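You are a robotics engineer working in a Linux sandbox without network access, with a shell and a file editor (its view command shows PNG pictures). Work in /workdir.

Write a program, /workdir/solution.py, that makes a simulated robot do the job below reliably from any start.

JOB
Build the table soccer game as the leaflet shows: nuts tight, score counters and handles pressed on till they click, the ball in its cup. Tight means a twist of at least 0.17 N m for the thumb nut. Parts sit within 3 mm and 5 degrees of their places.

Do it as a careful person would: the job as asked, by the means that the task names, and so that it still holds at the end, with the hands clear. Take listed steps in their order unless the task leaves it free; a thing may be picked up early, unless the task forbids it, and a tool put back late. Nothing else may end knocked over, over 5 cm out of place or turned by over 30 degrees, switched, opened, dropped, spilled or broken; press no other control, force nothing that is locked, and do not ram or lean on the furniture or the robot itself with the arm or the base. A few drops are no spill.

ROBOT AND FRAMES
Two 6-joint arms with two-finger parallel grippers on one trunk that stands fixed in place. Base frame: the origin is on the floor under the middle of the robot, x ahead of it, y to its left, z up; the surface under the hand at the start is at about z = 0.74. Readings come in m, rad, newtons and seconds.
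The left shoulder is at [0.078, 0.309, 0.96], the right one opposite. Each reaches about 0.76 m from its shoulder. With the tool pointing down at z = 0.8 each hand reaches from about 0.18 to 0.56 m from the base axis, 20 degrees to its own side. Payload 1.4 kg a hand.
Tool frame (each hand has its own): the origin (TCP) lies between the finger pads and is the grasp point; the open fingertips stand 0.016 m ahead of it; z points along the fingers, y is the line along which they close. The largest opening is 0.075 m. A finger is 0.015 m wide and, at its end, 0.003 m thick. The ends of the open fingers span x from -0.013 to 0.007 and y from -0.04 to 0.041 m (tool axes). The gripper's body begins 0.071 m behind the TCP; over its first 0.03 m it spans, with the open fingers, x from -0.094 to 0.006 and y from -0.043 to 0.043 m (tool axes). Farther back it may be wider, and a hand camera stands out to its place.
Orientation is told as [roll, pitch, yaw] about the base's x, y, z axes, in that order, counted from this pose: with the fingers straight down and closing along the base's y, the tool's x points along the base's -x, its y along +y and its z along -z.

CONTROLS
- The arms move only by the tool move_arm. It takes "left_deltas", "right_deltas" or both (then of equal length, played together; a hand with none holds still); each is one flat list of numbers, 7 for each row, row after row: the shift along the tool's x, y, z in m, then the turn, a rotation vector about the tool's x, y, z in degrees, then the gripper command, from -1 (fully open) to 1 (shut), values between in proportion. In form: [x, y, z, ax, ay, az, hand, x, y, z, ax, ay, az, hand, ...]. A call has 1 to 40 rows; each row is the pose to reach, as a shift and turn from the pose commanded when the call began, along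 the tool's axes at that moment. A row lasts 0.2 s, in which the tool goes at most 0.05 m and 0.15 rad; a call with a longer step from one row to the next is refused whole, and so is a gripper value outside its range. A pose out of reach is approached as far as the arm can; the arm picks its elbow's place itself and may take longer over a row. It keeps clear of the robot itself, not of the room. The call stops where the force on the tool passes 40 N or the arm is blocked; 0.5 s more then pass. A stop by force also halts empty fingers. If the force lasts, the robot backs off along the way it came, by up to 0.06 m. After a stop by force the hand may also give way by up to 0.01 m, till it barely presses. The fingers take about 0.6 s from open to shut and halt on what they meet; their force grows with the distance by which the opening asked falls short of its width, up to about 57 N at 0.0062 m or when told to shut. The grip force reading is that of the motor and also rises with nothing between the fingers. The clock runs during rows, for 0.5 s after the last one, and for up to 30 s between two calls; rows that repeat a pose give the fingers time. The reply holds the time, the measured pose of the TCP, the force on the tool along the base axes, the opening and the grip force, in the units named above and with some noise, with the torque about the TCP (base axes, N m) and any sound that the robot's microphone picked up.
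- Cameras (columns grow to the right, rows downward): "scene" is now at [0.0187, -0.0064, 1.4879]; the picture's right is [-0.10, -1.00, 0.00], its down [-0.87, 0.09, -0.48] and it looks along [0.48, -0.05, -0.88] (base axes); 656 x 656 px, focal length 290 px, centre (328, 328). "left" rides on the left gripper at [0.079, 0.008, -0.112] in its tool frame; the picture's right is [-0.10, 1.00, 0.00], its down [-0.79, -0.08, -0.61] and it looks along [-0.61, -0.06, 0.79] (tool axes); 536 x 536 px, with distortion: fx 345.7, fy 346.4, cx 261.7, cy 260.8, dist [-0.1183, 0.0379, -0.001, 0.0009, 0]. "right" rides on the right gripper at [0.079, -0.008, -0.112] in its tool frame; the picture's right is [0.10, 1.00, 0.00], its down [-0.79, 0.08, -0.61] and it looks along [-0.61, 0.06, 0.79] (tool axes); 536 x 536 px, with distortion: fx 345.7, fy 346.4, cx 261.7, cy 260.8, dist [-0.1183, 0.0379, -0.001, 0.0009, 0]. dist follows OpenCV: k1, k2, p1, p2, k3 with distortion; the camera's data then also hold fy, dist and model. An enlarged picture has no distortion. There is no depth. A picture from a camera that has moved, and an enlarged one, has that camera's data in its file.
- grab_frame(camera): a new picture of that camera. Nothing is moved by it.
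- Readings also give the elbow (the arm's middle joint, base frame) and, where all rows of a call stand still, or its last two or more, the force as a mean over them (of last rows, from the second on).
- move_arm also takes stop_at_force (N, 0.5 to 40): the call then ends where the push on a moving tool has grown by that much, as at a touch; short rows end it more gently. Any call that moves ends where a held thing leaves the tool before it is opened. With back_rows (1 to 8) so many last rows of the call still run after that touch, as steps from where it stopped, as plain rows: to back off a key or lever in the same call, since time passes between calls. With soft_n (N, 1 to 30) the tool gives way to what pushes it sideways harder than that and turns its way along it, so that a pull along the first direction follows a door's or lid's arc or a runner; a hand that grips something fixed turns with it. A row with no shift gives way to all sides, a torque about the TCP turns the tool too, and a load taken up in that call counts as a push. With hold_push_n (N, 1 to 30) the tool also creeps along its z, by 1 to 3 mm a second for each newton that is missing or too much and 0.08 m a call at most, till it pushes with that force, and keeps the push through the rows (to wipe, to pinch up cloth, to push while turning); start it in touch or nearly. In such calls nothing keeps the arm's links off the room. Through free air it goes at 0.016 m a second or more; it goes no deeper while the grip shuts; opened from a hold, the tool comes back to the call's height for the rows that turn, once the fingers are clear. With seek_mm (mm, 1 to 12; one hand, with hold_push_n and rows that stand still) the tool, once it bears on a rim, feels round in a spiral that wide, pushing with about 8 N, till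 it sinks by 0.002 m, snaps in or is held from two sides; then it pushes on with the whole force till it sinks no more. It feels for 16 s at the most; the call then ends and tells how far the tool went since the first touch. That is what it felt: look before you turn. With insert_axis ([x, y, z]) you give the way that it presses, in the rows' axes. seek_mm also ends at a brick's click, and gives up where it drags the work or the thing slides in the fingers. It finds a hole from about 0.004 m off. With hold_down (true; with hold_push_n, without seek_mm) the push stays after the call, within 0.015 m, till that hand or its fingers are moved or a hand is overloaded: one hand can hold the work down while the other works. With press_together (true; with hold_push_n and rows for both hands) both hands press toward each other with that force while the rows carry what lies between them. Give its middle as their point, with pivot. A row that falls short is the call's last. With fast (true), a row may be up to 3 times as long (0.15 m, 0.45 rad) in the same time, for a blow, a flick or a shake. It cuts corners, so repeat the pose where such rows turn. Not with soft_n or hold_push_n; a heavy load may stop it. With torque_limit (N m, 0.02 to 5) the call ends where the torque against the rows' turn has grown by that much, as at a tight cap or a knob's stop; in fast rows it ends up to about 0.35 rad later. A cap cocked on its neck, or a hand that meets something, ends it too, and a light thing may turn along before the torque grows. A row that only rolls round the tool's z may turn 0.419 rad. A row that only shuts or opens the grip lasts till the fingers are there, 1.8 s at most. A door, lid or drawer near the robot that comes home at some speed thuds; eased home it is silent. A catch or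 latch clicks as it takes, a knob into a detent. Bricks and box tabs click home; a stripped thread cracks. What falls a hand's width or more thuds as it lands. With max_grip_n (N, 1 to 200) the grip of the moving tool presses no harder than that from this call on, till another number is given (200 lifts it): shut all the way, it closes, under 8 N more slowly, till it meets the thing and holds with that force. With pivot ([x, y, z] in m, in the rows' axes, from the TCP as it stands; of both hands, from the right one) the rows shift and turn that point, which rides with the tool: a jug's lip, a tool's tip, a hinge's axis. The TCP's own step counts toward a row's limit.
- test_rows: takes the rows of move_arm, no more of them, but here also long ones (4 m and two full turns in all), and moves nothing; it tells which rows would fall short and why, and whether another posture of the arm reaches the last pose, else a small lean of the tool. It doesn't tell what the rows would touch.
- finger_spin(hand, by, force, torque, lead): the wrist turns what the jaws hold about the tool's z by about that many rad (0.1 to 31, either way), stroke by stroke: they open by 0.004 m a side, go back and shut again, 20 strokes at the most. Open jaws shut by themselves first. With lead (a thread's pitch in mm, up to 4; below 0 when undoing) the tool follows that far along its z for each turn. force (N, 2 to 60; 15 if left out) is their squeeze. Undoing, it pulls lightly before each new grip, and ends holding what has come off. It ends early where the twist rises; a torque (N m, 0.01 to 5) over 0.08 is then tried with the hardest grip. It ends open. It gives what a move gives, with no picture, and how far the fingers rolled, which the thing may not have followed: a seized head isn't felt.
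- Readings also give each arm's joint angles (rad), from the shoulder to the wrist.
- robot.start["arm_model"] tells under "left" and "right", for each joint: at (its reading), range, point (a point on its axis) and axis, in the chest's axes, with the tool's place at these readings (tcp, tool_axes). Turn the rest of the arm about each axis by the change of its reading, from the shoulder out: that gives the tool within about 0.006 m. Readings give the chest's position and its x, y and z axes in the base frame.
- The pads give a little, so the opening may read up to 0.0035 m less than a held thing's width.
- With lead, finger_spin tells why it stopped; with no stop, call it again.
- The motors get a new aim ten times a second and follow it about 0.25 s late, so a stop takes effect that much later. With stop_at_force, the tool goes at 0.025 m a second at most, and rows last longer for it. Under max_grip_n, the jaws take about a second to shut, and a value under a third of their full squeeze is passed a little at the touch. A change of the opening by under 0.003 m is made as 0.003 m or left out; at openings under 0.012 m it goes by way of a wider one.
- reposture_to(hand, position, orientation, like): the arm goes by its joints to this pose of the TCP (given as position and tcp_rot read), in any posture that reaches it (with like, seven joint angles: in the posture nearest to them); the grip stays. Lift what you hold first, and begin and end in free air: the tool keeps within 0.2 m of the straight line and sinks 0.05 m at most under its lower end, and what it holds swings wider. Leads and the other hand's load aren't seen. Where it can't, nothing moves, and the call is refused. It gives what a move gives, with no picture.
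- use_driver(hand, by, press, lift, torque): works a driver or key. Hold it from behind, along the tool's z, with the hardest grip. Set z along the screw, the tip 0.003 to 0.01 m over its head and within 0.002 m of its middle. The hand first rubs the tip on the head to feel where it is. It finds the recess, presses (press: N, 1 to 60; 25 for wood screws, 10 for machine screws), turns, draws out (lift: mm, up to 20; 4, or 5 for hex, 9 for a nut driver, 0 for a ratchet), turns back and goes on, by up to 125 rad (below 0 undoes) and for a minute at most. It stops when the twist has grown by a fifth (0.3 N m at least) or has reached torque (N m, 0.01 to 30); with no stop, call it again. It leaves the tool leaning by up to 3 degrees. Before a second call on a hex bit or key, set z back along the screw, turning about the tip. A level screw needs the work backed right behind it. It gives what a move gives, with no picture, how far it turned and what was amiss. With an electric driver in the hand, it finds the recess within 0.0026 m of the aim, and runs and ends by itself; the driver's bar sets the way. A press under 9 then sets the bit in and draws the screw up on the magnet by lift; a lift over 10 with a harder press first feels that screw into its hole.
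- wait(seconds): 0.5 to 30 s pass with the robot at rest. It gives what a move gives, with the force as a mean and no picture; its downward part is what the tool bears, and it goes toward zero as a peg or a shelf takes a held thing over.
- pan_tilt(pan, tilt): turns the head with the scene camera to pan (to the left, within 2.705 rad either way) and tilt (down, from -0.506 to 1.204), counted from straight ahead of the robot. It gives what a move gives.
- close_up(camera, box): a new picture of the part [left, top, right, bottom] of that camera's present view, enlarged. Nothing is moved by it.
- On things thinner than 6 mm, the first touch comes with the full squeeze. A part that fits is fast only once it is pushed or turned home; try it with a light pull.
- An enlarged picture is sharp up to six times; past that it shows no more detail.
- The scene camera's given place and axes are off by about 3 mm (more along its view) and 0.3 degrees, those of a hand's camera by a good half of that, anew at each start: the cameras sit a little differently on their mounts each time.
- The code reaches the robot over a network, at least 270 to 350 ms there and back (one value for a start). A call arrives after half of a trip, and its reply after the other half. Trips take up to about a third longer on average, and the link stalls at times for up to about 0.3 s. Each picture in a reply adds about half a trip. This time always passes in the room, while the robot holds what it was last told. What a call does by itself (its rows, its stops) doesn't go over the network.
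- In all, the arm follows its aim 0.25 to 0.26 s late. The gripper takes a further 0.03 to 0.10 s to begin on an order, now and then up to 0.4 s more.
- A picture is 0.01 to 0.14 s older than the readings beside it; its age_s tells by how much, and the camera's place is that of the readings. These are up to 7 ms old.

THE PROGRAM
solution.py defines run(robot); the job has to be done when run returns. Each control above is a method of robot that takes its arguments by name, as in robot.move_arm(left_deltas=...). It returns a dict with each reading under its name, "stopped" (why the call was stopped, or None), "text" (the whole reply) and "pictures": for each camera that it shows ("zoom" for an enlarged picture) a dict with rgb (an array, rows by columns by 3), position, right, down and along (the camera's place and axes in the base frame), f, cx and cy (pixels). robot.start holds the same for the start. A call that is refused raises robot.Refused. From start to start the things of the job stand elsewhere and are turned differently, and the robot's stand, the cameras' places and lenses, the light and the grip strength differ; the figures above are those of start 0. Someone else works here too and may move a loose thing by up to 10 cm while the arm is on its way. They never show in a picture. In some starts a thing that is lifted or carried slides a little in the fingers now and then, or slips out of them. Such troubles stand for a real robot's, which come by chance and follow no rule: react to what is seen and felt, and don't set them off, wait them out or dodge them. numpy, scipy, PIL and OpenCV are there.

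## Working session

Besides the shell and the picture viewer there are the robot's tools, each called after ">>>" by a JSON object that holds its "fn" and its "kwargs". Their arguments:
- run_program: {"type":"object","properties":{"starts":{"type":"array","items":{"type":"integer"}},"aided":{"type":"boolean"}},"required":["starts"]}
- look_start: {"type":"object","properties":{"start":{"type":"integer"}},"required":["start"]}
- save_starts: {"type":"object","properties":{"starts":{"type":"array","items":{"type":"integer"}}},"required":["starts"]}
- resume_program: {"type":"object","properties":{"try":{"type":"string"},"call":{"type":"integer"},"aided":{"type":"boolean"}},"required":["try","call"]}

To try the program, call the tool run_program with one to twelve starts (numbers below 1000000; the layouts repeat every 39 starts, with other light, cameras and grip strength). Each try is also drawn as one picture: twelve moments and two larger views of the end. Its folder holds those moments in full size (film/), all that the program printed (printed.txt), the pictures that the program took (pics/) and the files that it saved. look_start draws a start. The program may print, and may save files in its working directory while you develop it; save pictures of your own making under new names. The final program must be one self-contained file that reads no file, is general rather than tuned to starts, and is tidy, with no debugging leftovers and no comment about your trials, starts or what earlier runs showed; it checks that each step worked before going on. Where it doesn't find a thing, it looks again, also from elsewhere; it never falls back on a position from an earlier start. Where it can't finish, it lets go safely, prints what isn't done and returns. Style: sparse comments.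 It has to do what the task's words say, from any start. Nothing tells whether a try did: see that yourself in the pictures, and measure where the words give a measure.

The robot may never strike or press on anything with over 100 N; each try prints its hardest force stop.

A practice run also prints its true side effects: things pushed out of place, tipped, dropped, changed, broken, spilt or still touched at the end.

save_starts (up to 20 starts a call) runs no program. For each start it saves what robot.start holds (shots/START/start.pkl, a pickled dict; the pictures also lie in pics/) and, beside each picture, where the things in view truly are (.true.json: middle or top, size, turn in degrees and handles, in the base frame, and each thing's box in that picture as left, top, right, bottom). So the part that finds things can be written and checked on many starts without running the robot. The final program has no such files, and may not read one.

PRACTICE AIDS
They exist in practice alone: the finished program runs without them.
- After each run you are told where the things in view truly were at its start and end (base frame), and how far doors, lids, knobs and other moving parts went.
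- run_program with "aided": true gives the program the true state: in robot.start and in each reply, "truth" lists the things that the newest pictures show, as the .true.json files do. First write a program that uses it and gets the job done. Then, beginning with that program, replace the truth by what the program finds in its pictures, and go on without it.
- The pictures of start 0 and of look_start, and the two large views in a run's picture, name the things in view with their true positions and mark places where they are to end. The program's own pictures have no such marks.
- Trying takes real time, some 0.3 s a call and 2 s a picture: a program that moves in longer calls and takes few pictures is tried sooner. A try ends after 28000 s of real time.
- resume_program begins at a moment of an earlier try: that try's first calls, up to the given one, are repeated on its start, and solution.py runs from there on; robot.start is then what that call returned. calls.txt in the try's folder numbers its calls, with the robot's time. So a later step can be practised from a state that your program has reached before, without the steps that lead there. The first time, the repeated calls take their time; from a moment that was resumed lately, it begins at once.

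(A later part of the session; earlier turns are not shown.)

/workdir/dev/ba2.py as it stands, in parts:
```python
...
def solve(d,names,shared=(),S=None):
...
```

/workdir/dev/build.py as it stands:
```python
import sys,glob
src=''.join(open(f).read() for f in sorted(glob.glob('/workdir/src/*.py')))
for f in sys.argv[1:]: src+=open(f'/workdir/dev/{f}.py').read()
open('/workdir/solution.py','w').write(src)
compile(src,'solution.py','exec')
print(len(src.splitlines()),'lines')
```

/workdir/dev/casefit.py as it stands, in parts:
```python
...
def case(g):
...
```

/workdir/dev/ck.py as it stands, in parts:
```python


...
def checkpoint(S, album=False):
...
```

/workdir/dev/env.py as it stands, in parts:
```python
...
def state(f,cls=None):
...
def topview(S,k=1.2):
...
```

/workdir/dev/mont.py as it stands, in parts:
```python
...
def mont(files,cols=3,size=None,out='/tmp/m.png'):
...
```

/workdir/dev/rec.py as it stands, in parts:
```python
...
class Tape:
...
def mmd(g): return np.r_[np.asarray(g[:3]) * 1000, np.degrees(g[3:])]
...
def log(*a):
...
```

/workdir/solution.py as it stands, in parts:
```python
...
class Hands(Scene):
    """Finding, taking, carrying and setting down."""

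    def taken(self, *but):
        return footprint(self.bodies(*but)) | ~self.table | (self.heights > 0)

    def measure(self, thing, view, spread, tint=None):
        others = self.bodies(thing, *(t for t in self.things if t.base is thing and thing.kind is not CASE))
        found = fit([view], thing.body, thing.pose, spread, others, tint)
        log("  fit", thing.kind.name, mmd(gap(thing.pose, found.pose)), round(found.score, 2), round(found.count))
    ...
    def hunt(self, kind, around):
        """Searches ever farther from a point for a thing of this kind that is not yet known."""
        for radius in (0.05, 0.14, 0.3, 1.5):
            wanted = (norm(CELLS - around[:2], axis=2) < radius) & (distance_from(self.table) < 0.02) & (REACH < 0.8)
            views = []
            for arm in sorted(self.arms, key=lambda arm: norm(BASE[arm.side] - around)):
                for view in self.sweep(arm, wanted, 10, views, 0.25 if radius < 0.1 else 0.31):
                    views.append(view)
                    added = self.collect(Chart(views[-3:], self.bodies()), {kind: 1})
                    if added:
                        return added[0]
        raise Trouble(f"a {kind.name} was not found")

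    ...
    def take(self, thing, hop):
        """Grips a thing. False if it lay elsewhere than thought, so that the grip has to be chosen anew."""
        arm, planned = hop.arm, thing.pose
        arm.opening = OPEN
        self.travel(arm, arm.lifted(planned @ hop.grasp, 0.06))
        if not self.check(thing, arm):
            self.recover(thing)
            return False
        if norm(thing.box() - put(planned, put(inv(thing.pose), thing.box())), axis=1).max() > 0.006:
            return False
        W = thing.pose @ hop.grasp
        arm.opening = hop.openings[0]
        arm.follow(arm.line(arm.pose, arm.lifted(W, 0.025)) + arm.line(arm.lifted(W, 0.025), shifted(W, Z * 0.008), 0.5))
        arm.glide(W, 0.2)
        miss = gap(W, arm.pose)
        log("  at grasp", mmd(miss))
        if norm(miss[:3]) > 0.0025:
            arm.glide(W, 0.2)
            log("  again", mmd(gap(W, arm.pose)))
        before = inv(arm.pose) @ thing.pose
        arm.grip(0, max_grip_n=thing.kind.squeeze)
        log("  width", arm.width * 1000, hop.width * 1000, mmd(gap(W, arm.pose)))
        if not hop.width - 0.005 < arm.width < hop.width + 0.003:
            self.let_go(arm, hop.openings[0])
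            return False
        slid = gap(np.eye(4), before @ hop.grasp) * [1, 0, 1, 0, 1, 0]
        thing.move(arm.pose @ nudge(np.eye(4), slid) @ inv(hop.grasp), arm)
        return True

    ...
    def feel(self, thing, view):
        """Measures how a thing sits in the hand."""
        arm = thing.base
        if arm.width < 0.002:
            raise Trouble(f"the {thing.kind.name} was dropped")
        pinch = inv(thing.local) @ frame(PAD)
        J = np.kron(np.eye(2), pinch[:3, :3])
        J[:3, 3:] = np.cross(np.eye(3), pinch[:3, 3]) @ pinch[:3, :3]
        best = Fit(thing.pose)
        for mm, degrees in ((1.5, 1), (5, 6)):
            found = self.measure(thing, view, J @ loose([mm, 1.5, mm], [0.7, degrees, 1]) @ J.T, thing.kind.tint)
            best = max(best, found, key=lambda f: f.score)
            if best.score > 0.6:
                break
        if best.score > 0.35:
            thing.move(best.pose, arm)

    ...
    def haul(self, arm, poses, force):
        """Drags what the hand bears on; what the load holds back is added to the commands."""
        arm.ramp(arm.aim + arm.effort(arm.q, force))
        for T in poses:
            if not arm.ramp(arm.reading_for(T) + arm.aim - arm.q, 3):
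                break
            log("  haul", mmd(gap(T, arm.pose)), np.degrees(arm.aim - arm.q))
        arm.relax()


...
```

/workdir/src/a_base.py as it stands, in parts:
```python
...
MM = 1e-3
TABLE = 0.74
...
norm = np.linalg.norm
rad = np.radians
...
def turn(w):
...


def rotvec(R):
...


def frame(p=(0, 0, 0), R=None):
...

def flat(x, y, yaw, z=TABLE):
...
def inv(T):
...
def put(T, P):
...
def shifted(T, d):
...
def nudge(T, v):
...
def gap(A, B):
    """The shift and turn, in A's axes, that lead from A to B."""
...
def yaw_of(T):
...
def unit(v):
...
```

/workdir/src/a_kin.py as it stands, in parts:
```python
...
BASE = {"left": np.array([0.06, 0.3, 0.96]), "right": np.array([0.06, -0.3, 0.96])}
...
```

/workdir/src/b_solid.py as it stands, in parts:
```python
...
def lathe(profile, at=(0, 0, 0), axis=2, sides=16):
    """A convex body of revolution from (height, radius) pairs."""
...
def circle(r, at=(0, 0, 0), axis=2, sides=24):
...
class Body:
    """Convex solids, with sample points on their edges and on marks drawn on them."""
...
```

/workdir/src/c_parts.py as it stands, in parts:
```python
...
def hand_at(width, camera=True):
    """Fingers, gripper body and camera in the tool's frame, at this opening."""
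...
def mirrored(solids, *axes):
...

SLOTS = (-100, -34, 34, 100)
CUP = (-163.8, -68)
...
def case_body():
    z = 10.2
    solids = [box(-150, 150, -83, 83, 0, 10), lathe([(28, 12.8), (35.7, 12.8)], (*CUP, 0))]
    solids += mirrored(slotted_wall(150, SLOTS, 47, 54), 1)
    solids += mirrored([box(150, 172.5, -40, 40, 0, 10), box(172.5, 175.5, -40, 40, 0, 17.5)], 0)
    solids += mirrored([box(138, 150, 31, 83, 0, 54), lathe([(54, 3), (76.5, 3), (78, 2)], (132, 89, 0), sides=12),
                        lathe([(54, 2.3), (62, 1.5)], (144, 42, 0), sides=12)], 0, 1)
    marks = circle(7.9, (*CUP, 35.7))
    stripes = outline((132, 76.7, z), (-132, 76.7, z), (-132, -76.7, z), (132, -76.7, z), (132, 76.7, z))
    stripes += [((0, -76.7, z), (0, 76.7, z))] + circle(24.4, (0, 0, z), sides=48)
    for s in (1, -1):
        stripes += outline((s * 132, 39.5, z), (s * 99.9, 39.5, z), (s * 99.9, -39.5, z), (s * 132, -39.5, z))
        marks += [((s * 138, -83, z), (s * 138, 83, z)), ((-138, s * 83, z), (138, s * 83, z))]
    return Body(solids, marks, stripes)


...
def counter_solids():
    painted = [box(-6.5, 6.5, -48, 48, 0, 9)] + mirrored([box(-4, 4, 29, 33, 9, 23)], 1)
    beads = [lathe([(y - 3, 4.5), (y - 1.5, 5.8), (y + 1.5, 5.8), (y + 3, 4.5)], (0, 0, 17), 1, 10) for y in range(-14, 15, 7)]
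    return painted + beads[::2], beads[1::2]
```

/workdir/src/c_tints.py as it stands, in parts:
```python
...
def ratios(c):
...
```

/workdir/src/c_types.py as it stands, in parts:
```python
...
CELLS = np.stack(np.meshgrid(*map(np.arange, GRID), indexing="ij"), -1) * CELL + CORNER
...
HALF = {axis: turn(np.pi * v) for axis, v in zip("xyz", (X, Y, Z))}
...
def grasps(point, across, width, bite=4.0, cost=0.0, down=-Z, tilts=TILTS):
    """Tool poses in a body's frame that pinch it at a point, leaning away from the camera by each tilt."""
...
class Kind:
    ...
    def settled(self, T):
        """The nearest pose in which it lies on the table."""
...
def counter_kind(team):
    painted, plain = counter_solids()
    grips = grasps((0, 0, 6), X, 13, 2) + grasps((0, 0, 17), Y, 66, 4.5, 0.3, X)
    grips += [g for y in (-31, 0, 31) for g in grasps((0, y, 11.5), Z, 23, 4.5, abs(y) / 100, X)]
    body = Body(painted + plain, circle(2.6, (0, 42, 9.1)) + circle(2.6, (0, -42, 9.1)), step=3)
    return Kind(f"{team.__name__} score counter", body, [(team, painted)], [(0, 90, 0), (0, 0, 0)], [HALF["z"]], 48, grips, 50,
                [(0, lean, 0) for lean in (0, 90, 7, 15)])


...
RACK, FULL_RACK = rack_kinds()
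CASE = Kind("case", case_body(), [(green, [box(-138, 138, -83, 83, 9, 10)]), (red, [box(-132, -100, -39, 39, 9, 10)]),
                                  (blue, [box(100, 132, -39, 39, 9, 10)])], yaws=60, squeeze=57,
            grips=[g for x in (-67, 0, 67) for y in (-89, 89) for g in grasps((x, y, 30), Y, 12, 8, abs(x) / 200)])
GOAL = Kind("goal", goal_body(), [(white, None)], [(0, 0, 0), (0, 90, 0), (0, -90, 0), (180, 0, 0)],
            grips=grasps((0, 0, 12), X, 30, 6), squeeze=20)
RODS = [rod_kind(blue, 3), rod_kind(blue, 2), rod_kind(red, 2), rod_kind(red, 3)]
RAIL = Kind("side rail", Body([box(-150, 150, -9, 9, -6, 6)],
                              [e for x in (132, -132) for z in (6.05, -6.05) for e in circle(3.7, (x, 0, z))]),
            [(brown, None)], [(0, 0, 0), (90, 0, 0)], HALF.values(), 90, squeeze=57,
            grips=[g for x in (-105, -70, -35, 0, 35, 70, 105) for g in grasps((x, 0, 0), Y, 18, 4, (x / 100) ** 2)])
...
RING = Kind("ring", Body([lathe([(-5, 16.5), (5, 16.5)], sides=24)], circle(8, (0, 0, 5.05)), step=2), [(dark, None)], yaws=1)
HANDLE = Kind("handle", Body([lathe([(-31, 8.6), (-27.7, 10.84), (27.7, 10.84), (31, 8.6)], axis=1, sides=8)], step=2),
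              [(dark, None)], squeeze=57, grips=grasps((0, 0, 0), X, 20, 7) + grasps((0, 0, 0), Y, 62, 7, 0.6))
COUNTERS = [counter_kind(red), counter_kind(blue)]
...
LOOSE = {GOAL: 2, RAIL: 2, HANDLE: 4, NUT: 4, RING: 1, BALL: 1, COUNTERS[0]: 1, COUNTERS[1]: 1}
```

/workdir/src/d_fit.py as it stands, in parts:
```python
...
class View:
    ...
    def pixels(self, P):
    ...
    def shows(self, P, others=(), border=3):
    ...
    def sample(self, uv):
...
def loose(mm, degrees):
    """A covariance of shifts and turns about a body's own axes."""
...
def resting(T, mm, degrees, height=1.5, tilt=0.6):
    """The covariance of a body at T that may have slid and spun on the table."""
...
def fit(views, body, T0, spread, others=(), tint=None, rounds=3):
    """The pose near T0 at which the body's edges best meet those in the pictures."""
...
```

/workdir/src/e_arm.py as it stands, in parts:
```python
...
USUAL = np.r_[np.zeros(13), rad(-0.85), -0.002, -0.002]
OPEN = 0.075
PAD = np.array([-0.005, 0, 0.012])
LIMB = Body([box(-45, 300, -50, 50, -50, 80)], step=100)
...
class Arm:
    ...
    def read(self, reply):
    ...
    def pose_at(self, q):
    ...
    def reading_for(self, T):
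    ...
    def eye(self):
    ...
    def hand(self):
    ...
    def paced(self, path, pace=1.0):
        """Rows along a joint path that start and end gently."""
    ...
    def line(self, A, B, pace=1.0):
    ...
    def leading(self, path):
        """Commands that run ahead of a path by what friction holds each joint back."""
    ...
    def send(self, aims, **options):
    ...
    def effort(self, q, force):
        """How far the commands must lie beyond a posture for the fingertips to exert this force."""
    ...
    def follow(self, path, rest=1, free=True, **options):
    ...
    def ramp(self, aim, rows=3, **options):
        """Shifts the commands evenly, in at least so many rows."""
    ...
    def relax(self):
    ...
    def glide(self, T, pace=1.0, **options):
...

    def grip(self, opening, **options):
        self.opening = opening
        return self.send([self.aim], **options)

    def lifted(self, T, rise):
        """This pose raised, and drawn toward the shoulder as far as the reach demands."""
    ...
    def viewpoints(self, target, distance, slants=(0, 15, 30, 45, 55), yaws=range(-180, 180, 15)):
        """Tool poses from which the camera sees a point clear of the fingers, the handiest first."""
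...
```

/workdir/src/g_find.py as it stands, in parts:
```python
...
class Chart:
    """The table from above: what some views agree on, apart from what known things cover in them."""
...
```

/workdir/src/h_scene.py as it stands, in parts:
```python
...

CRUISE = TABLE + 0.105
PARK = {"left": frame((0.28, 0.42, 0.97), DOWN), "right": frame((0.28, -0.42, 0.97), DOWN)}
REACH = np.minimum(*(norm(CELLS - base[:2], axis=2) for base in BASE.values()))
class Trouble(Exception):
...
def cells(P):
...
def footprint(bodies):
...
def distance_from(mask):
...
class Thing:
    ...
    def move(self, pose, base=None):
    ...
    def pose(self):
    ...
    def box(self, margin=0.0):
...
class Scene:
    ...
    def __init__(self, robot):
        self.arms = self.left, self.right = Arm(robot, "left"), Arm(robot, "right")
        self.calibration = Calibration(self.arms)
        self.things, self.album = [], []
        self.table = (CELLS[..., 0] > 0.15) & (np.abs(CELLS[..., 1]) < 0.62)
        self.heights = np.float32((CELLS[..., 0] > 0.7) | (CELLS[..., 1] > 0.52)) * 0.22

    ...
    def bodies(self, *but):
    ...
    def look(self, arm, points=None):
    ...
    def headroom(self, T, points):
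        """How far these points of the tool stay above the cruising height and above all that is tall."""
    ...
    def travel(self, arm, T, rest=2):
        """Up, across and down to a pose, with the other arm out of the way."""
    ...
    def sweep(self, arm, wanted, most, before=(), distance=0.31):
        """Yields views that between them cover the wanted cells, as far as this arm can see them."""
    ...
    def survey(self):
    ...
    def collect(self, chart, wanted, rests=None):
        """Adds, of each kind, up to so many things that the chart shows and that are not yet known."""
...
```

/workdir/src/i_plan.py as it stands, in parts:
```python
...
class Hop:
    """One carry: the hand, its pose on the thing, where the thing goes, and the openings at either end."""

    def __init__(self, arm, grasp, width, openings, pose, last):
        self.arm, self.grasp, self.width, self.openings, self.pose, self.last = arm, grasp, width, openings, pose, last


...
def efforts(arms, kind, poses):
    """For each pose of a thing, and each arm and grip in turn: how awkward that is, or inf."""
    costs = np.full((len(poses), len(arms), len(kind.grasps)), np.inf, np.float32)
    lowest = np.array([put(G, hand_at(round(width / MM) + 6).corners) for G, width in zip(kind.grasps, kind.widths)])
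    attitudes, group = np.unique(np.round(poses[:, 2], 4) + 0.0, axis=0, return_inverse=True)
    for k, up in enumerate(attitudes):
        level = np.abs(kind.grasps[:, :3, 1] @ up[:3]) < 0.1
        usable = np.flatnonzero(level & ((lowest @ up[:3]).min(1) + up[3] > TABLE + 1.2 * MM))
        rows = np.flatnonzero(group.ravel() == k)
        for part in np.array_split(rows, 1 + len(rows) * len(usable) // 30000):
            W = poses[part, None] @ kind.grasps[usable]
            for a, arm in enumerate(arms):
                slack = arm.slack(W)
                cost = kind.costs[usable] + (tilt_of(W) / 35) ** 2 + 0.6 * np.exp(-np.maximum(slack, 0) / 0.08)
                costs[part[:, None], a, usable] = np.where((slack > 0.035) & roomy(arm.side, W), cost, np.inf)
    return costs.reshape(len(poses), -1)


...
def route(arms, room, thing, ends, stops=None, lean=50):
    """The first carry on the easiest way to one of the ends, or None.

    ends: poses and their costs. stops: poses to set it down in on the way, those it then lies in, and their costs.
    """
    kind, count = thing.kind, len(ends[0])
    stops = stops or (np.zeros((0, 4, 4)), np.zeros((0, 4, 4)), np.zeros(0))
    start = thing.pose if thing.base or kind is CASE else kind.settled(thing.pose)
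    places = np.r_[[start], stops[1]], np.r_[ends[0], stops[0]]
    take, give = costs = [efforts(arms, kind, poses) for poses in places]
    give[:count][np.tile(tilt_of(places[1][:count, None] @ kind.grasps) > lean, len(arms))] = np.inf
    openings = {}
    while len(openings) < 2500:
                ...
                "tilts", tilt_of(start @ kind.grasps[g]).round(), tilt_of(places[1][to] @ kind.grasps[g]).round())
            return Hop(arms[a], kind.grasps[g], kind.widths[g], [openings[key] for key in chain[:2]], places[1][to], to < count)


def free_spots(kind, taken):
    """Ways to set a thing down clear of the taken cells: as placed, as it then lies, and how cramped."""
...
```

```bash
cd /workdir
python3 - <<'EOF'
import re
def sub(f,a,b,n=1):
    s=open(f).read(); assert a in s,(f,a); open(f,'w').write(s.replace(a,b) if n==0 else s.replace(a,b,n))
f='src/c_parts.py'
sub(f,"    return Body(solids, marks, stripes)\n","    feet = box(-100, 100, -60, 60, 0, FEET)\n    return Body([s + Z * FEET for s in solids] + [feet], marks + Z * FEET, stripes + Z * FEET)\n")
sub(f,"SLOTS = (-100","FEET = 4\nSLOTS = (-100")
sub(f,"""    painted = [box(-6.5, 6.5, -48, 48, 0, 9)] + mirrored([box(-4, 4, 29, 33, 9, 23)], 1)
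    beads = [lathe([(y - 3, 4.5), (y - 1.5, 5.8), (y + 1.5, 5.8), (y + 3, 4.5)], (0, 0, 17), 1, 10) for y in range(-14, 15, 7)]
""","""    painted = [box(-6.9, 6.9, -49.9, 49.9, 0, 9.8)] + mirrored([box(-4.7, 4.7, 31.3, 35.4, 9.8, 24)], 1)
    beads = [lathe([(-3, 4.6), (-1.5, 5.9), (1.5, 5.9), (3, 4.6)], (0, 7.5 * i, 17.5), 1, 10) for i in range(-2, 3)]
""")
f='src/c_types.py'
sub(f,"""    grips = grasps((0, 0, 6), X, 13, 2) + grasps((0, 0, 17), Y, 66, 4.5, 0.3, X)
    grips += [g for y in (-31, 0, 31) for g in grasps((0, y, 11.5), Z, 23, 4.5, abs(y) / 100, X)]
    body = Body(painted + plain, circle(2.6, (0, 42, 9.1)) + circle(2.6, (0, -42, 9.1)), step=3)
""","""    grips = grasps((0, 0, 6), X, 13.8, 3.5)
    grips += [g for y in (-33, 0, 33) for g in grasps((0, y, 11.8), Z, 23.7, 4, abs(y) / 100, X)]
    for T, width, cost in grasps((0, 0, 0), Y, 70.8, 0, 1.5, X, (-45, -38, -30, 30, 38, 45)):
        tips = put(T, np.array([(-12, 0, 16), (2, 0, 16)]) * MM)
        if T[2, 2] < 0:
            grips.append((shifted(T, [4 * MM - tips[:, 0].max(), 0, 12.5 * MM - tips[:, 2].min()]), width, cost))
    body = Body(painted + plain, [e for y in (42, -42) for z in (-0.1, 9.9) for e in circle(3.1, (0, y, z))], step=3)
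""")
sub(f,"for lean in (0, 90, 7, 15)])","for lean in (0, 90, 12, 20, 27)])")
sub(f,"[(green, [box(-138, 138, -83, 83, 9, 10)]), (red, [box(-132, -100, -39, 39, 9, 10)]),","[(green, [box(-138, 138, -83, 83, 13, 14)]), (red, [box(-132, -100, -39, 39, 13, 14)]),")
sub(f,"box(100, 132, -39, 39, 9, 10)","box(100, 132, -39, 39, 13, 14)")
sub(f,"grasps((x, y, 30), Y, 12, 8,","grasps((x, y, 34), Y, 12, 8,")
sub(f,"axis=1, sides=8)], step=2),","axis=1, sides=8)],\n                             circle(3.1, (0, -31.05, 0), 1), step=2),")

f='src/e_arm.py'
sub(f,"    def grip(self, opening, **options):",'''    def peck(self, T, way, depth, back=0.009):
        """Draws back and comes up to a pose along a line, and on by a depth. Every joint comes from the
        same side each time, so that friction repeats itself."""
        steps = np.r_[np.linspace(-back, -0.002, 6), np.arange(-0.0005, depth, 0.0015), depth]
        path = np.array([self.reading_for(shifted(T, way * s)) for s in steps + min(depth, 0) * (steps < 0)])
        run = path[5] - path[0]
        extra = np.where(run < -rad(0.1), -1, 1) * np.maximum(RUN_UP - np.abs(run), 0)
        path -= np.outer(np.clip(1 - np.arange(len(path)) / 5, 0, 1) ** 1.3, extra)
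        clear = self.pose
        clear = shifted(clear, way * min((T[:3, 3] - clear[:3, 3]) @ way - back, 0))
        lead_in = self.paced([self.q, self.reading_for(clear), path[0]], 0.3)
        return self.follow(lead_in + list(path), 2, free=False)

    def grip(self, opening, **options):''')
sub(f,"OPEN = 0.075\n","RUN_UP = rad([0.7, 1.0, 1.0, 1.0, 1.0, 1.0])\nOPEN = 0.075\n")
sub('src/h_scene.py',"CRUISE = TABLE + 0.105","CRUISE = TABLE + 0.11")
EOF
cat > src/j_hands.py <<'EOF'
# ---------------------------------------------------------------- handling things

def hollow(kind, view, T, end):
    """Whether the goal's side or the handle's end that faces the camera is the open one; None if it is hidden."""
    if kind is GOAL:
        P = np.array([(15 * end, y, z) for y in range(-16, 17, 2) for z in range(-18, -3)])
    else:
        P = lathe([(31 * end, r) for r in (1, 1.7, 2.4, 3, 5.5, 6.2, 7)], axis=1).reshape(-1, 3)
    P = put(T, P * MM)
    if view.shows(P, view.known).mean() < 0.9:
        return None
    rg, gb, light = ratios(view.sample(view.pixels(P))[:, 0] if False else view.sample(view.pixels(P)))
    if kind is GOAL:
        return np.median(rg + gb) > 0.2 * np.percentile(light, 90) / np.percentile(light, 20)
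    return np.percentile(light[:64], 20) < 0.68 * np.median(light[64:])


class Hands(Scene):
    """Finding, taking, carrying and setting down."""

    def taken(self, *but):
        return footprint(self.bodies(*but)) | ~self.table | (self.heights > 0)

    def measure(self, thing, views, spread, T=None):
        """Fits a thing's pose. Its apparent size, which blur and shadows falsify, counts for little."""
        T = thing.pose if T is None else T
        ray = T[:3, :3].T @ (T[:3, 3] - views[0].pose[:3, 3]) * 0.35 * MM / thing.kind.radius
        wide = spread + np.pad(np.outer(ray, ray), (0, 3))
        found = fit(views, thing.body, T, wide, self.bodies(thing), thing.kind.tint)
        found.pose = nudge(T, spread @ np.linalg.solve(wide, gap(T, found.pose)))
        log("  fit", thing.kind.name, mmd(gap(T, found.pose)), round(found.score, 2), round(found.count))
        return found

    def check(self, thing, views):
        """Whether a thing at rest shows about where it should; its pose is then corrected."""
        racked = thing.kind in RODS and thing.base is not None
        for mm in (2.5, 8):
            spread = resting(thing.pose, mm, mm * (thing.kind.yaws > 1) * min(0.04 / thing.kind.radius, 1), 1.2)
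            found = self.measure(thing, views, spread + racked * loose(0, [0, 2 * mm, 0]))
            if found.score > 0.5:
                roll = gap(thing.pose, found.pose)[4] * racked
                thing.move(nudge(found.pose, [0, 0, 0, 0, -roll, 0]), thing.base)
                return True
        return False

    def hunt(self, kind, around):
        """Searches ever farther from a point for a thing of this kind that is not yet known."""
        for radius in (0.05, 0.14, 0.3, 1.5):
            wanted = (norm(CELLS - around[:2], axis=2) < radius) & (distance_from(self.table) < 0.02) & (REACH < 0.8)
            views = []
            for arm in sorted(self.arms, key=lambda arm: norm(BASE[arm.side] - around)):
                for view in self.sweep(arm, wanted, 10, views, 0.25 if radius < 0.1 else 0.31):
                    views.append(view)
                    added = self.collect(Chart(views[-3:], self.bodies()), {kind: 1})
                    if added:
                        return added[0]
        raise Trouble(f"a {kind.name} was not found")

    def recover(self, thing):
        around = thing.pose[:3, 3]
        self.things.remove(thing)
        self.hunt(thing.kind, around)

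    def face(self, thing):
        """Looks from the side to learn which way round a goal or a handle lies."""
        axis, middle, room = int(thing.kind is HANDLE), thing.pose[:3, 3], self.room()
        yaws = np.degrees(np.arctan2(*thing.pose[1::-1, axis])) + np.array([0, -20, 20, -40, 40])
        offers = [(arm, T) for distance in (0.22, 0.3) for arm in sorted(self.arms, key=lambda arm: norm(BASE[arm.side] - middle))
                  for T in arm.viewpoints(middle, distance, (45, 55), np.r_[yaws, yaws + 180])]
        offers = ((arm, T) for arm, T in offers if room.around(hand_at(75), T) > 0.015 and self.headroom(T, hand_at(75).corners) > -0.07)
        for arm, T in itertools.islice(offers, 0, 30, 5):
            arm.opening = OPEN
            self.travel(arm, T)
            view = self.look(arm, thing.box(0.015))
            if not self.check(thing, [view]):
                break
            end = np.sign(put(inv(thing.pose), view.pose[:3, 3])[axis])
            view.known = self.bodies(thing)
            opened = hollow(thing.kind, view, thing.pose, end)
            log("  face", thing.kind.name, end, opened)
            if opened is not None:
                thing.move(thing.pose @ frame(R=HALF["z"]) if opened == (end > 0) else thing.pose, thing.base)
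                thing.faced = True
                return
        self.recover(thing)

    def take(self, thing, hop):
        """Grips a thing. False if it lay elsewhere than thought, so that the grip has to be chosen anew."""
        arm, planned = hop.arm, thing.pose
        arm.opening = OPEN
        self.travel(arm, arm.lifted(planned @ hop.grasp, 0.06))
        if not self.check(thing, [self.look(arm, thing.box(0.02))]):
            self.recover(thing)
            return False
        if norm(thing.box() - put(planned, put(inv(thing.pose), thing.box())), axis=1).max() > 0.008:
            return False
        arm.opening = hop.openings[0]
        play, rise = (arm.opening - hop.width) / 2, put(thing.pose, thing.body.corners)[:, 2].max() + 0.003
        rise = max(rise - put(thing.pose @ hop.grasp, hand_at(75).corners)[:, 2].min(), 0.008)
        arm.glide(arm.lifted(thing.pose @ hop.grasp, rise + 0.009), 0.7, rest=0)
        bias = np.zeros(3)
        for attempt in range(6):
            W = shifted(thing.pose @ hop.grasp, Z * rise)
            arm.peck(shifted(W, -bias), -Z, 0)
            miss = arm.pose[:3, 3] - W[:3, 3]
            bias += 0.8 * miss
            self.check(thing, [self.look(arm, thing.box(0.01))])
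            miss = gap(shifted(thing.pose @ hop.grasp, Z * rise), arm.pose)
            log("  hover", mmd(miss))
            if abs(miss[1]) < max(play - 0.002, 0.0008) and abs(miss[0]) < 0.0025:
                break
        W = thing.pose @ hop.grasp
        drop = arm.pose[2, 3] - W[2, 3]
        start = arm.pose_at(arm.reading_for(shifted(arm.pose, -bias * 0)))
        arm.follow(arm.line(arm.pose, shifted(arm.pose, -Z * drop), 0.2), 2)
        log("  at grasp", mmd(gap(W, arm.pose)))
        if arm.pose[2, 3] - W[2, 3] > 0.004:
            self.let_go(arm, arm.opening)
            return False
        arm.opening = 0
        arm.send([(arm.aim + arm.q) / 2], max_grip_n=thing.kind.squeeze)
        arm.grip(0)
        log("  width", arm.width * 1000, hop.width * 1000, mmd(gap(W, arm.pose)))
        if not hop.width - 0.005 < arm.width < hop.width + 0.003:
            self.let_go(arm, hop.openings[0])
            return False
        slid = gap(np.eye(4), inv(arm.pose) @ W) * [1, 0, 1, 0, 1, 0]
        thing.move(arm.pose @ nudge(np.eye(4), slid) @ inv(hop.grasp), arm)
        thing.gripped = thing.local
        return True

    def let_go(self, arm, opening):
        arm.relax()
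        arm.grip(opening)
        arm.glide(arm.lifted(arm.pose, 0.035), 0.4, rest=0)

    def feel(self, thing, views):
        """Measures how a thing sits in the hand."""
        arm = thing.base
        if arm.width < 0.002:
            raise Trouble(f"the {thing.kind.name} was dropped")
        pinch = inv(thing.gripped) @ frame(PAD)
        J = np.kron(np.eye(2), pinch[:3, :3])
        J[:3, 3:] = np.cross(np.eye(3), pinch[:3, 3]) @ pinch[:3, :3]
        near, far = (J @ loose([mm, 1, mm], [0.7, degrees, 1]) @ J.T for mm, degrees in ((1.5, 1.5), (5, 6)))
        found = self.measure(thing, views, near, arm.pose @ thing.gripped)
        if found.score < 0.6:
            slipped = self.measure(thing, views, far)
            if slipped.score > found.score + 0.1:
                found, thing.gripped = slipped, inv(arm.pose) @ slipped.pose
        if found.score > 0.3:
            thing.move(found.pose, arm)

    def lay(self, thing, hop):
        arm = hop.arm
        self.travel(arm, arm.lifted(hop.pose @ inv(thing.local), 0.02))
        self.feel(thing, [self.look(arm, thing.box(0.005))])
        arm.glide(shifted(hop.pose @ inv(thing.local), -Z * MM), 0.25, free=False)
        log("  laid", mmd(gap(hop.pose, thing.pose)))
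        thing.move(thing.kind.settled(thing.pose))
        self.let_go(arm, hop.openings[1])

    def haul(self, arm, poses, force):
        """Drags what the hand bears on; what the load holds back is added to the commands."""
        arm.ramp(arm.aim + arm.effort(arm.q, force))
        for T in poses:
            if not arm.ramp(arm.reading_for(T) + arm.aim - arm.q, 3):
                break
        arm.relax()

    # ------------------------------------------------------------ fitting parts into the case

    def sight(self, arm, thing):
        """Measures the case, and a thing in the hand, in the same pictures."""
        views = [self.look(arm), self.look(arm, thing.box(0.02))]
        for mm in (1.5, 8):
            found = self.measure(self.case, views, loose(mm, [0.4, 0.4, mm / 3]))
            if found.score > 0.55:
                self.case.move(found.pose)
                break
        if thing.base is arm:
            self.feel(thing, views[::-1])
        return views

    def enter(self, thing, seat, local):
        """Pecks at a seat till the thing in the hand has found its way in."""
        arm, bias = thing.base, np.zeros(3)
        self.sight(arm, thing)
        for attempt in range(14):
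            way = self.case.pose[:3, :3] @ seat.way
            round_about = seat.play * min(max(attempt - 3, 0), 2) / 2 * turn(way * 2.4 * attempt) @ self.case.pose[:3, 0]
            W = shifted(self.case.pose @ local, round_about - way * seat.depth) @ inv(thing.local)
            depth = seat.catch + 0.003 if attempt else -0.003
            arm.peck(shifted(W, -bias), way, depth)
            miss = arm.pose[:3, 3] - W[:3, 3]
            bias += 0.7 * (miss - way * (miss @ way))
            self.sight(arm, thing)
            sunk = (thing.pose[:3, 3] - put(self.case.pose, local[:3, 3])) @ way + seat.depth
            log("  peck", attempt, "sunk", round(sunk * 1000, 1), "track", miss * 1000, "off", mmd(gap(self.case.pose @ local, thing.pose)))
            if sunk > seat.catch:
                return
        raise Trouble(f"the {thing.kind.name} did not go in")

    def lower(self, thing, T, force=3.0):
        """Slides the thing in the hand down to a pose, and shakes it where it sticks."""
        arm = thing.base
        for attempt in range(4):
            left = thing.pose[2, 3] - T[2, 3]
            log("  lower", round(left * 1000, 1))
            if attempt and left < 0.0012:
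                return
            W = T @ inv(thing.local)
            aims = arm.leading(arm.line(arm.pose, W, 0.12))
            push = arm.effort(arm.q, -Z * force * (attempt + 1) / 2)
            shake = [RUN_UP * 0.6 * attempt * np.array([1, 0, 0, 0, 1, 1]) * s for s in (1, 1, -1, -1, 1, 1, -1, -1, 0) if attempt]
            arm.send(aims + [aims[-1] + push + s for s in shake + [0, 0]])


EOF
python3 - <<'EOF'
def sub(f,a,b,n=1):
    s=open(f).read(); assert a in s,(f,a); open(f,'w').write(s.replace(a,b) if n==0 else s.replace(a,b,n))
f='/workdir/src/j_hands.py'
sub(f,"ratios(view.sample(view.pixels(P))[:, 0] if False else view.sample(view.pixels(P)))","ratios(view.sample(view.pixels(P)))")
sub(f,"        start = arm.pose_at(arm.reading_for(shifted(arm.pose, -bias * 0)))\n","")
sub(f,"def hollow(kind, view, T, end):","def hollow(kind, view, T, end, others):")
sub(f,"view.shows(P, view.known)","view.shows(P, others)")
sub(f,"            view.known = self.bodies(thing)\n","")
sub(f,"hollow(thing.kind, view, thing.pose, end)","hollow(thing.kind, view, thing.pose, end, self.bodies(thing))")
EOF
```

```text
(no output)
```

```bash
cd /workdir && python3 - <<'EOF'
def sub(f,a,b,n=1):
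    s=open(f).read(); assert a in s,(f,a); open(f,'w').write(s.replace(a,b) if n==0 else s.replace(a,b,n))
f='/workdir/src/i_plan.py'
sub(f,'''    """One carry: the hand, its pose on the thing, where the thing goes, and the openings at either end."""

    def __init__(self, arm, grasp, width, openings, pose, last):
        self.arm, self.grasp, self.width, self.openings, self.pose, self.last = arm, grasp, width, openings, pose, last
''','''    """One carry: the hand, its pose on the thing, the openings at either end, and where the thing goes.

    stop counts among the stopovers and is negative at the end of the way; cost is that of the whole way.
    """

    def __init__(self, arm, grasp, width, openings, pose, stop, cost):
        self.arm, self.grasp, self.width, self.openings = arm, grasp, width, openings
        self.pose, self.stop, self.cost = pose, stop, cost
''')
sub(f,"places[1][to], to < count)","places[1][to], to - count, total[0].min())")
EOF
cat > src/k_job.py <<'EOF'
# ---------------------------------------------------------------- the job

class Seat:
    """A part's place in the case: how far the part slides into it, how far it must have come to count as
    entered, and how widely the opening is searched for."""

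    def __init__(self, name, kind, place, yaw, depth, catch, play=1.5, lean=35):
        self.name, self.kind, self.lean, self.way = name, kind, lean, -Z
        self.local = frame(np.array(place) * MM + Z * FEET * MM, turn(Z * rad(yaw)))
        self.depth, self.catch, self.play = depth * MM, catch * MM, play * MM
        self.thing = None


def slot(kind, x, yaw):
    return Seat(kind.name, kind, (x, 0, 50), yaw, 7, 4.5)


def between(A, B, t):
    return frame(A[:3, 3] + t * (B[:3, 3] - A[:3, 3]), A[:3, :3] @ turn(t * rotvec(A[:3, :3].T @ B[:3, :3])))


class Job(Hands):
    def __init__(self, robot):
        super().__init__(robot)
        self.lay_out()

    def lay_out(self):
        self.goals = [Seat("goal", GOAL, (x, 0, 30), yaw, 44, 3.5) for x, yaw in ((-154.3, 180), (154.3, 0))]
        self.rods = [slot(RODS[2], -100, 0), slot(RODS[3], 34, 0), slot(RODS[0], -34, 180), slot(RODS[1], 100, 180)]
        self.rails = [Seat("side rail", RAIL, (0, y, 60), 0, 24, 4) for y in (89, -89)]

    def loose_parts(self, kind=None):
        seated = [seat.thing for seat in self.seats()]
        return [t for t in self.things if t not in seated and t.kind in (*LOOSE, *RODS) and kind in (None, t.kind)]

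    def seats(self):
        return self.goals + self.rods + self.rails

    def swept(self, T):
        return footprint([(CASE.body, between(self.case.pose, T, t)) for t in np.linspace(0, 1, 6)])

    def stand(self):
        """Where the case should stand, feet on the table, for the arms to reach it all with little to clear away."""
        start, offers = self.case.pose, []
        flip = np.pi * (start[0, 0] < 0)
        for x, y, yaw in itertools.product(np.arange(0.33, 0.47, 0.0075), np.arange(-0.3, -0.05, 0.01), rad(range(-10, 61, 5))):
            T = flat(x, y, yaw)
            reach = norm(put(T, [(0.132, 0.089, 0), (0.132, -0.089, 0), (0.154, 0, 0), (-0.154, 0, 0), (-0.132, -0.089, 0)])[:, :2]
                         - BASE["right"][:2], axis=1)
            left = norm((put(T, (-0.034, 0.028, 0)) - BASE["left"])[:2])
            if self.table[cells(put(T, [(-0.13, 0.075, 0), (-0.13, -0.075, 0)]))].all():
                cost = np.exp([(reach.max() - 0.5) / 0.012, (0.19 - reach.min()) / 0.012, (left - 0.56) / 0.02]).sum()
                offers.append((cost + 2 * yaw ** 2, flat(x, y, yaw + flip)))
        best = np.inf, start
        for cost, T in sorted(offers, key=lambda offer: offer[0]):
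            if cost > best[0]:
                break
            barred = self.barred(T)
            cost += sum({RING: 30, RAIL: 1.5}.get(t.kind, 0.7) for t in self.loose_parts() if barred[cells(put(t.pose, t.body.p))].any())
            best = min(best, (cost, T), key=lambda offer: offer[0])
        log("stand", best[0], best[1][:2, 3] * 1000, np.degrees(yaw_of(best[1])), len(offers))
        return best[1]

    def barred(self, T):
        return (distance_from(self.swept(T)) < 0.01) | (distance_from(footprint([(CASE.body, T)])) < 0.02)

    def bring_case(self):
        T = self.stand()
        barred = self.barred(T)
        for _ in range(20):
            in_way = [t for t in self.loose_parts() if t.kind is not RING and barred[cells(put(t.pose, t.body.p))].any()]
            if not in_way:
                break
            thing = in_way[0]
            placed, _, costs = free_spots(thing.kind, self.taken(thing) | barred)
            hop = route(self.arms, self.room(thing), thing, (placed, costs + 4 * norm(placed[:, :2, 3] - (0.36, -0.3), axis=1)))
            if self.take(thing, hop):
                self.lay(thing, hop)
        case = self.case
        for _ in range(3):
            hop = route([self.right], self.room(case), case, (T[None], [0]), lean=25)
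            if self.take(case, hop):
                break
        arm, start = hop.arm, case.pose
        steps = int(norm(gap(start, T)[:3]) / 0.015 + abs(gap(start, T)[5]) / 0.06) + 1
        poses = [shifted(between(start, T, min(t / steps, 1)), Z * MM) @ inv(case.local) for t in range(1, steps + 3)]
        self.haul(arm, poses, 3 * unit(poses[0][:3, 3] - arm.pose[:3, 3]))
        case.move(CASE.settled(case.pose))
        self.let_go(arm, 0.03)
        self.travel(arm, arm.viewpoints(case.pose[:3, 3], 0.3)[0])
        found = self.measure(case, [self.look(arm)], resting(case.pose, 8, 4))
        case.move(CASE.settled(found.pose))
        log("case off", mmd(gap(T, case.pose)))

    def stopovers(self, thing):
        """Where a thing may be set down on its way: a rod in the empty slots, the rest on the table."""
        if thing.kind not in RODS:
            return [], free_spots(thing.kind, self.taken(thing))
        used = [t.local[0, 3] / MM for t in self.things if t.kind in RODS and t.base is self.case and t is not thing]
        slots = [slot(thing.kind, x, yaw) for x in SLOTS for yaw in (0, 180) if all(abs(x - u) > 10 for u in used)]
        poses = self.case.pose @ np.array([seat.local for seat in slots])
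        return slots, (poses, poses, np.ones(len(slots)))

    def mount(self, seat):
        """Brings a part of the right kind to its seat, in as many carries as it takes."""
        for _ in range(12):
            offers = []
            for thing in self.loose_parts(seat.kind):
                if not thing.faced:
                    self.face(thing)
                    break
                ends = CASE.settled(self.case.pose) @ seat.local @ np.array(seat.kind.twins)
                slots, stops = self.stopovers(thing)
                hop = route(self.arms, self.room(thing), thing, (ends, np.zeros(len(ends))), stops, seat.lean)
                if hop:
                    offers.append((hop, thing, slots))
            else:
                if not offers:
                    raise Trouble(f"no {seat.name} can be brought to its place")
                hop, thing, slots = min(offers, key=lambda offer: offer[0].cost)
                if not self.take(thing, hop):
                    continue
                if hop.stop < 0:
                    self.insert(thing, seat, hop)
                    seat.thing = thing
                    return
                if slots:
                    self.insert(thing, slots[hop.stop], hop)
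                else:
                    self.lay(thing, hop)
        raise Trouble(f"the {seat.name} could not be fitted")

    def insert(self, thing, seat, hop):
        arm = hop.arm
        local = min((seat.local @ S for S in seat.kind.twins), key=lambda local: norm(gap(self.case.pose @ local, hop.pose)))
        self.travel(arm, arm.lifted(self.case.pose @ local @ inv(thing.local), seat.depth + 0.012))
        self.enter(thing, seat, local)
        self.lower(thing, self.case.pose @ local)
        thing.move(thing.pose, self.case)
        self.let_go(arm, hop.openings[1])
        views = self.sight(arm, thing)
        found = self.measure(thing, views[::-1], loose(1.5, 1.5), self.case.pose @ local)
        thing.move(found.pose, self.case)
        log("seated", seat.name, mmd(gap(local, thing.local)))


EOF
cat > dev/x3.py <<'EOF'
def run(robot):
    robot = Tape(robot)
    S = Job(robot); S.survey(); checkpoint(S, True); S.bring_case(); checkpoint(S)
    for seat in S.seats():
        S.mount(seat); checkpoint(S)
EOF
sed -i 's/        self.heights = np.float32((CELLS/        self.heights = np.float32((CELLS/' src/h_scene.py
python3 - <<'EOF'
def sub(f,a,b,n=1):
    s=open(f).read(); assert a in s,(f,a); open(f,'w').write(s.replace(a,b) if n==0 else s.replace(a,b,n))
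f='/workdir/src/i_plan.py'
sub(f,"    start = thing.pose if thing.base or kind is CASE else kind.settled(thing.pose)\n","    start = thing.pose if thing.base else kind.settled(thing.pose)\n")
sub(f,"np.unique(np.round(poses[:, 2], 4) + 0.0,","np.unique(np.round(poses[:, 2], 4) + 0.0,")
EOF
cat > dev/t.py <<'EOF'
from env import *
print([(k.name,len(k.grasps)) for k in (*LOOSE,*RODS,CASE)])
ims=[]
for f in sorted(glob.glob('/workdir/runs/016*/state*')):
    S=state(f); S.lay_out(); t0=time.time(); T=S.stand(); print(time.time()-t0)
    S.case.move(T); ims.append(topview(S,1))
    for seat in S.seats():
        for thing in S.loose_parts(seat.kind)[:1]:
            t0=time.time(); ends = S.case.pose @ seat.local @ np.array(seat.kind.twins); slots, stops = S.stopovers(thing)
            hop = route(S.arms, S.room(thing), thing, (ends, np.zeros(len(ends))), stops, seat.lean)
            if not hop: print('NONE',seat.name)
            thing.move(ends[0],S.case); seat.thing=thing
mont(ims,2)
EOF
cd dev && OMP_NUM_THREADS=1 python3 t.py
```

```text
[('goal', 22), ('side rail', 154), ('handle', 44), ('thumb nut', 264), ('ring', 0), ('ball', 264), ('red score counter', 94), ('blue score counter', 94), ('blue attack rod', 84), ('blue defense rod', 63), ('red defense rod', 63), ('red attack rod', 84), ('case', 92)]
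stand 2.762048584519663 [ 382.5 -190. ] 0.0 3898
0.6902005672454834
NONE goal
route goal 1 hops 2.0 right 2 checks [ 536.8 -190. ] tilts 0.0 0.0
route red defense rod 1 hops 2.7 left 2 checks [ 282.5 -190. ] tilts 7.0 7.0
route red attack rod 1 hops 3.9 left 2 checks [ 416.5 -190. ] tilts 25.0 25.0
route blue attack rod 2 hops 6.4 left 4 checks [ 348.5 -190. ] tilts 15.0 15.0
route blue defense rod 2 hops 8.9 left 4 checks [ 482.5 -190. ] tilts 25.0 25.0
route side rail 1 hops 6.3 right 88 checks [ 382.5 -101. ] tilts 25.0 25.0
route side rail 1 hops 2.0 right 2 checks [ 382.5 -279. ] tilts 0.0 0.0
stand 6.411640814855354 [ 390. -150.] 0.0 3670
0.8658123016357422
route goal 1 hops 2.0 right 2 checks [ 235.7 -150. ] tilts 0.0 0.0
route goal 1 hops 2.1 right 2 checks [ 544.3 -150. ] tilts 0.0 0.0
route red defense rod 1 hops 2.5 left 2 checks [ 290. -150.] tilts 7.0 7.0
route red attack rod 1 hops 3.4 left 2 checks [ 424. -150.] tilts 15.0 15.0
route blue attack rod 2 hops 6.1 left 4 checks [ 356. -150.] tilts 15.0 15.0
route blue defense rod 2 hops 8.1 left 4 checks [ 490. -150.] tilts 35.0 35.0
route side rail 1 hops 2.0 right 2 checks [390. -61.] tilts 0.0 0.0
route side rail 2 hops 8.0 left 7 checks [340. 300.] tilts 0.0 0.0
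stand 2.7807127844074833 [ 352.5 -130. ] 14.999999999999998 6340
2.3002490997314453
route goal 1 hops 2.0 right 2 checks [ 203.46 -169.94] tilts 0.0 0.0
route goal 1 hops 2.0 right 2 checks [501.54 -90.06] tilts 0.0 0.0
route red defense rod 1 hops 2.4 left 2 checks [ 255.91 -155.88] tilts 0.0 0.0
route red attack rod 1 hops 2.6 left 2 checks [ 385.34 -121.2 ] tilts 15.0 15.0
route blue attack rod 2 hops 5.6 left 4 checks [ 319.66 -138.8 ] tilts 7.0 7.0
route blue defense rod 2 hops 6.2 left 4 checks [ 449.09 -104.12] tilts 15.0 15.0
route side rail 1 hops 3.1 left 4 checks [329.47 -44.03] tilts 25.0 25.0
route side rail 1 hops 2.0 right 2 checks [ 375.53 -215.97] tilts 0.0 0.0
stand 2.1046096395499694 [ 367.5 -150. ] 10.0 5800
0.7960970401763916
NONE goal
NONE goal
route red defense rod 1 hops 2.5 left 2 checks [ 269.02 -167.36] tilts 7.0 7.0
route red attack rod 1 hops 3.1 left 2 checks [ 400.98 -144.1 ] tilts 15.0 15.0
route blue attack rod 2 hops 5.9 left 4 checks [ 334.02 -155.9 ] tilts 15.0 15.0
route blue defense rod 2 hops 6.8 left 4 checks [ 465.98 -132.64] tilts 25.0 25.0
route side rail 1 hops 2.0 left 2 checks [352.05 -62.35] tilts 0.0 0.0
route side rail 1 hops 2.0 right 2 checks [ 382.95 -237.65] tilts 0.0 0.0
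```

```bash
cd /workdir && python3 dev/build.py rec ck x3
```

```text
1846 lines
```

>>> {"fn": "run_program", "kwargs": {"starts": [8]}}

```text
start 8: the program crashed; ended at 314 s after 152 calls; force stops 0; side effects: none; picture: runs/020_start8/film.png
truly, at the start (base frame, m): soccer game case middle [0.468, -0.149, 0.781], turned -88.0 degrees; red defense rod middle [0.456, 0.432, 0.776], turned -137.0 degrees; blue attack rod middle [0.484, 0.347, 0.776], turned -137.0 degrees; red attack rod middle [0.442, 0.475, 0.776], turned -137.0 degrees; blue defense rod middle [0.47, 0.39, 0.776], turned -137.0 degrees; goal middle [0.253, -0.159, 0.76], turned 83.0 degrees; side rail middle [0.435, 0.175, 0.746], turned -106.0 degrees; goal middle [0.528, -0.34, 0.76], turned 35.0 degrees; side rail middle [0.45, -0.435, 0.746], turned 83.0 degrees; small ball middle [0.34, -0.353, 0.751], turned -102.0 degrees; rod handle middle [0.285, 0.057, 0.75], turned -159.0 degrees; thumb nut middle [0.559, 0.001, 0.746], turned -71.0 degrees; rod handle middle [0.34, 0.075, 0.75], turned 0.0 degrees; thumb nut middle [0.344, -0.001, 0.746], turned -173.0 degrees; rod handle middle [0.404, 0.043, 0.75], turned -163.0 degrees; thumb nut middle [0.243, 0.141, 0.746], turned 106.0 degrees
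truly, at the end (base frame, m): soccer game case middle [0.359, -0.152, 0.781], turned -79.0 degrees; red defense rod middle [0.456, 0.432, 0.776], turned -137.0 degrees; blue attack rod middle [0.484, 0.347, 0.776], turned -137.0 degrees; red attack rod middle [0.442, 0.475, 0.776], turned -137.0 degrees; blue defense rod middle [0.47, 0.39, 0.776], turned -137.0 degrees; goal middle [0.396, -0.342, 0.76], turned 106.0 degrees; side rail middle [0.435, 0.175, 0.746], turned -106.0 degrees; goal middle [0.528, -0.34, 0.76], turned 35.0 degrees; side rail middle [0.45, -0.435, 0.746], turned 83.0 degrees; small ball middle [0.34, -0.353, 0.751], turned -102.0 degrees; rod handle middle [0.285, 0.057, 0.75], turned -159.0 degrees; thumb nut middle [0.559, 0.001, 0.746], turned -71.0 degrees; rod handle middle [0.34, 0.075, 0.75], turned 0.0 degrees; rod handle middle [0.404, 0.043, 0.75], turned -163.0 degrees; thumb nut middle [0.243, 0.141, 0.746], turned 106.0 degrees; rod handle middle [0.457, 0.062, 0.75], turned -4.0 degrees
Traceback (most recent call last):
  File "solution.py", line 1846, in run
    S.mount(seat); checkpoint(S)
    ~~~~~~~^^^^^^
  File "solution.py", line 1756, in mount
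    raise Trouble(f"the {seat.name} could not be fitted")
<run_path>.Trouble: the goal could not be fitted
```

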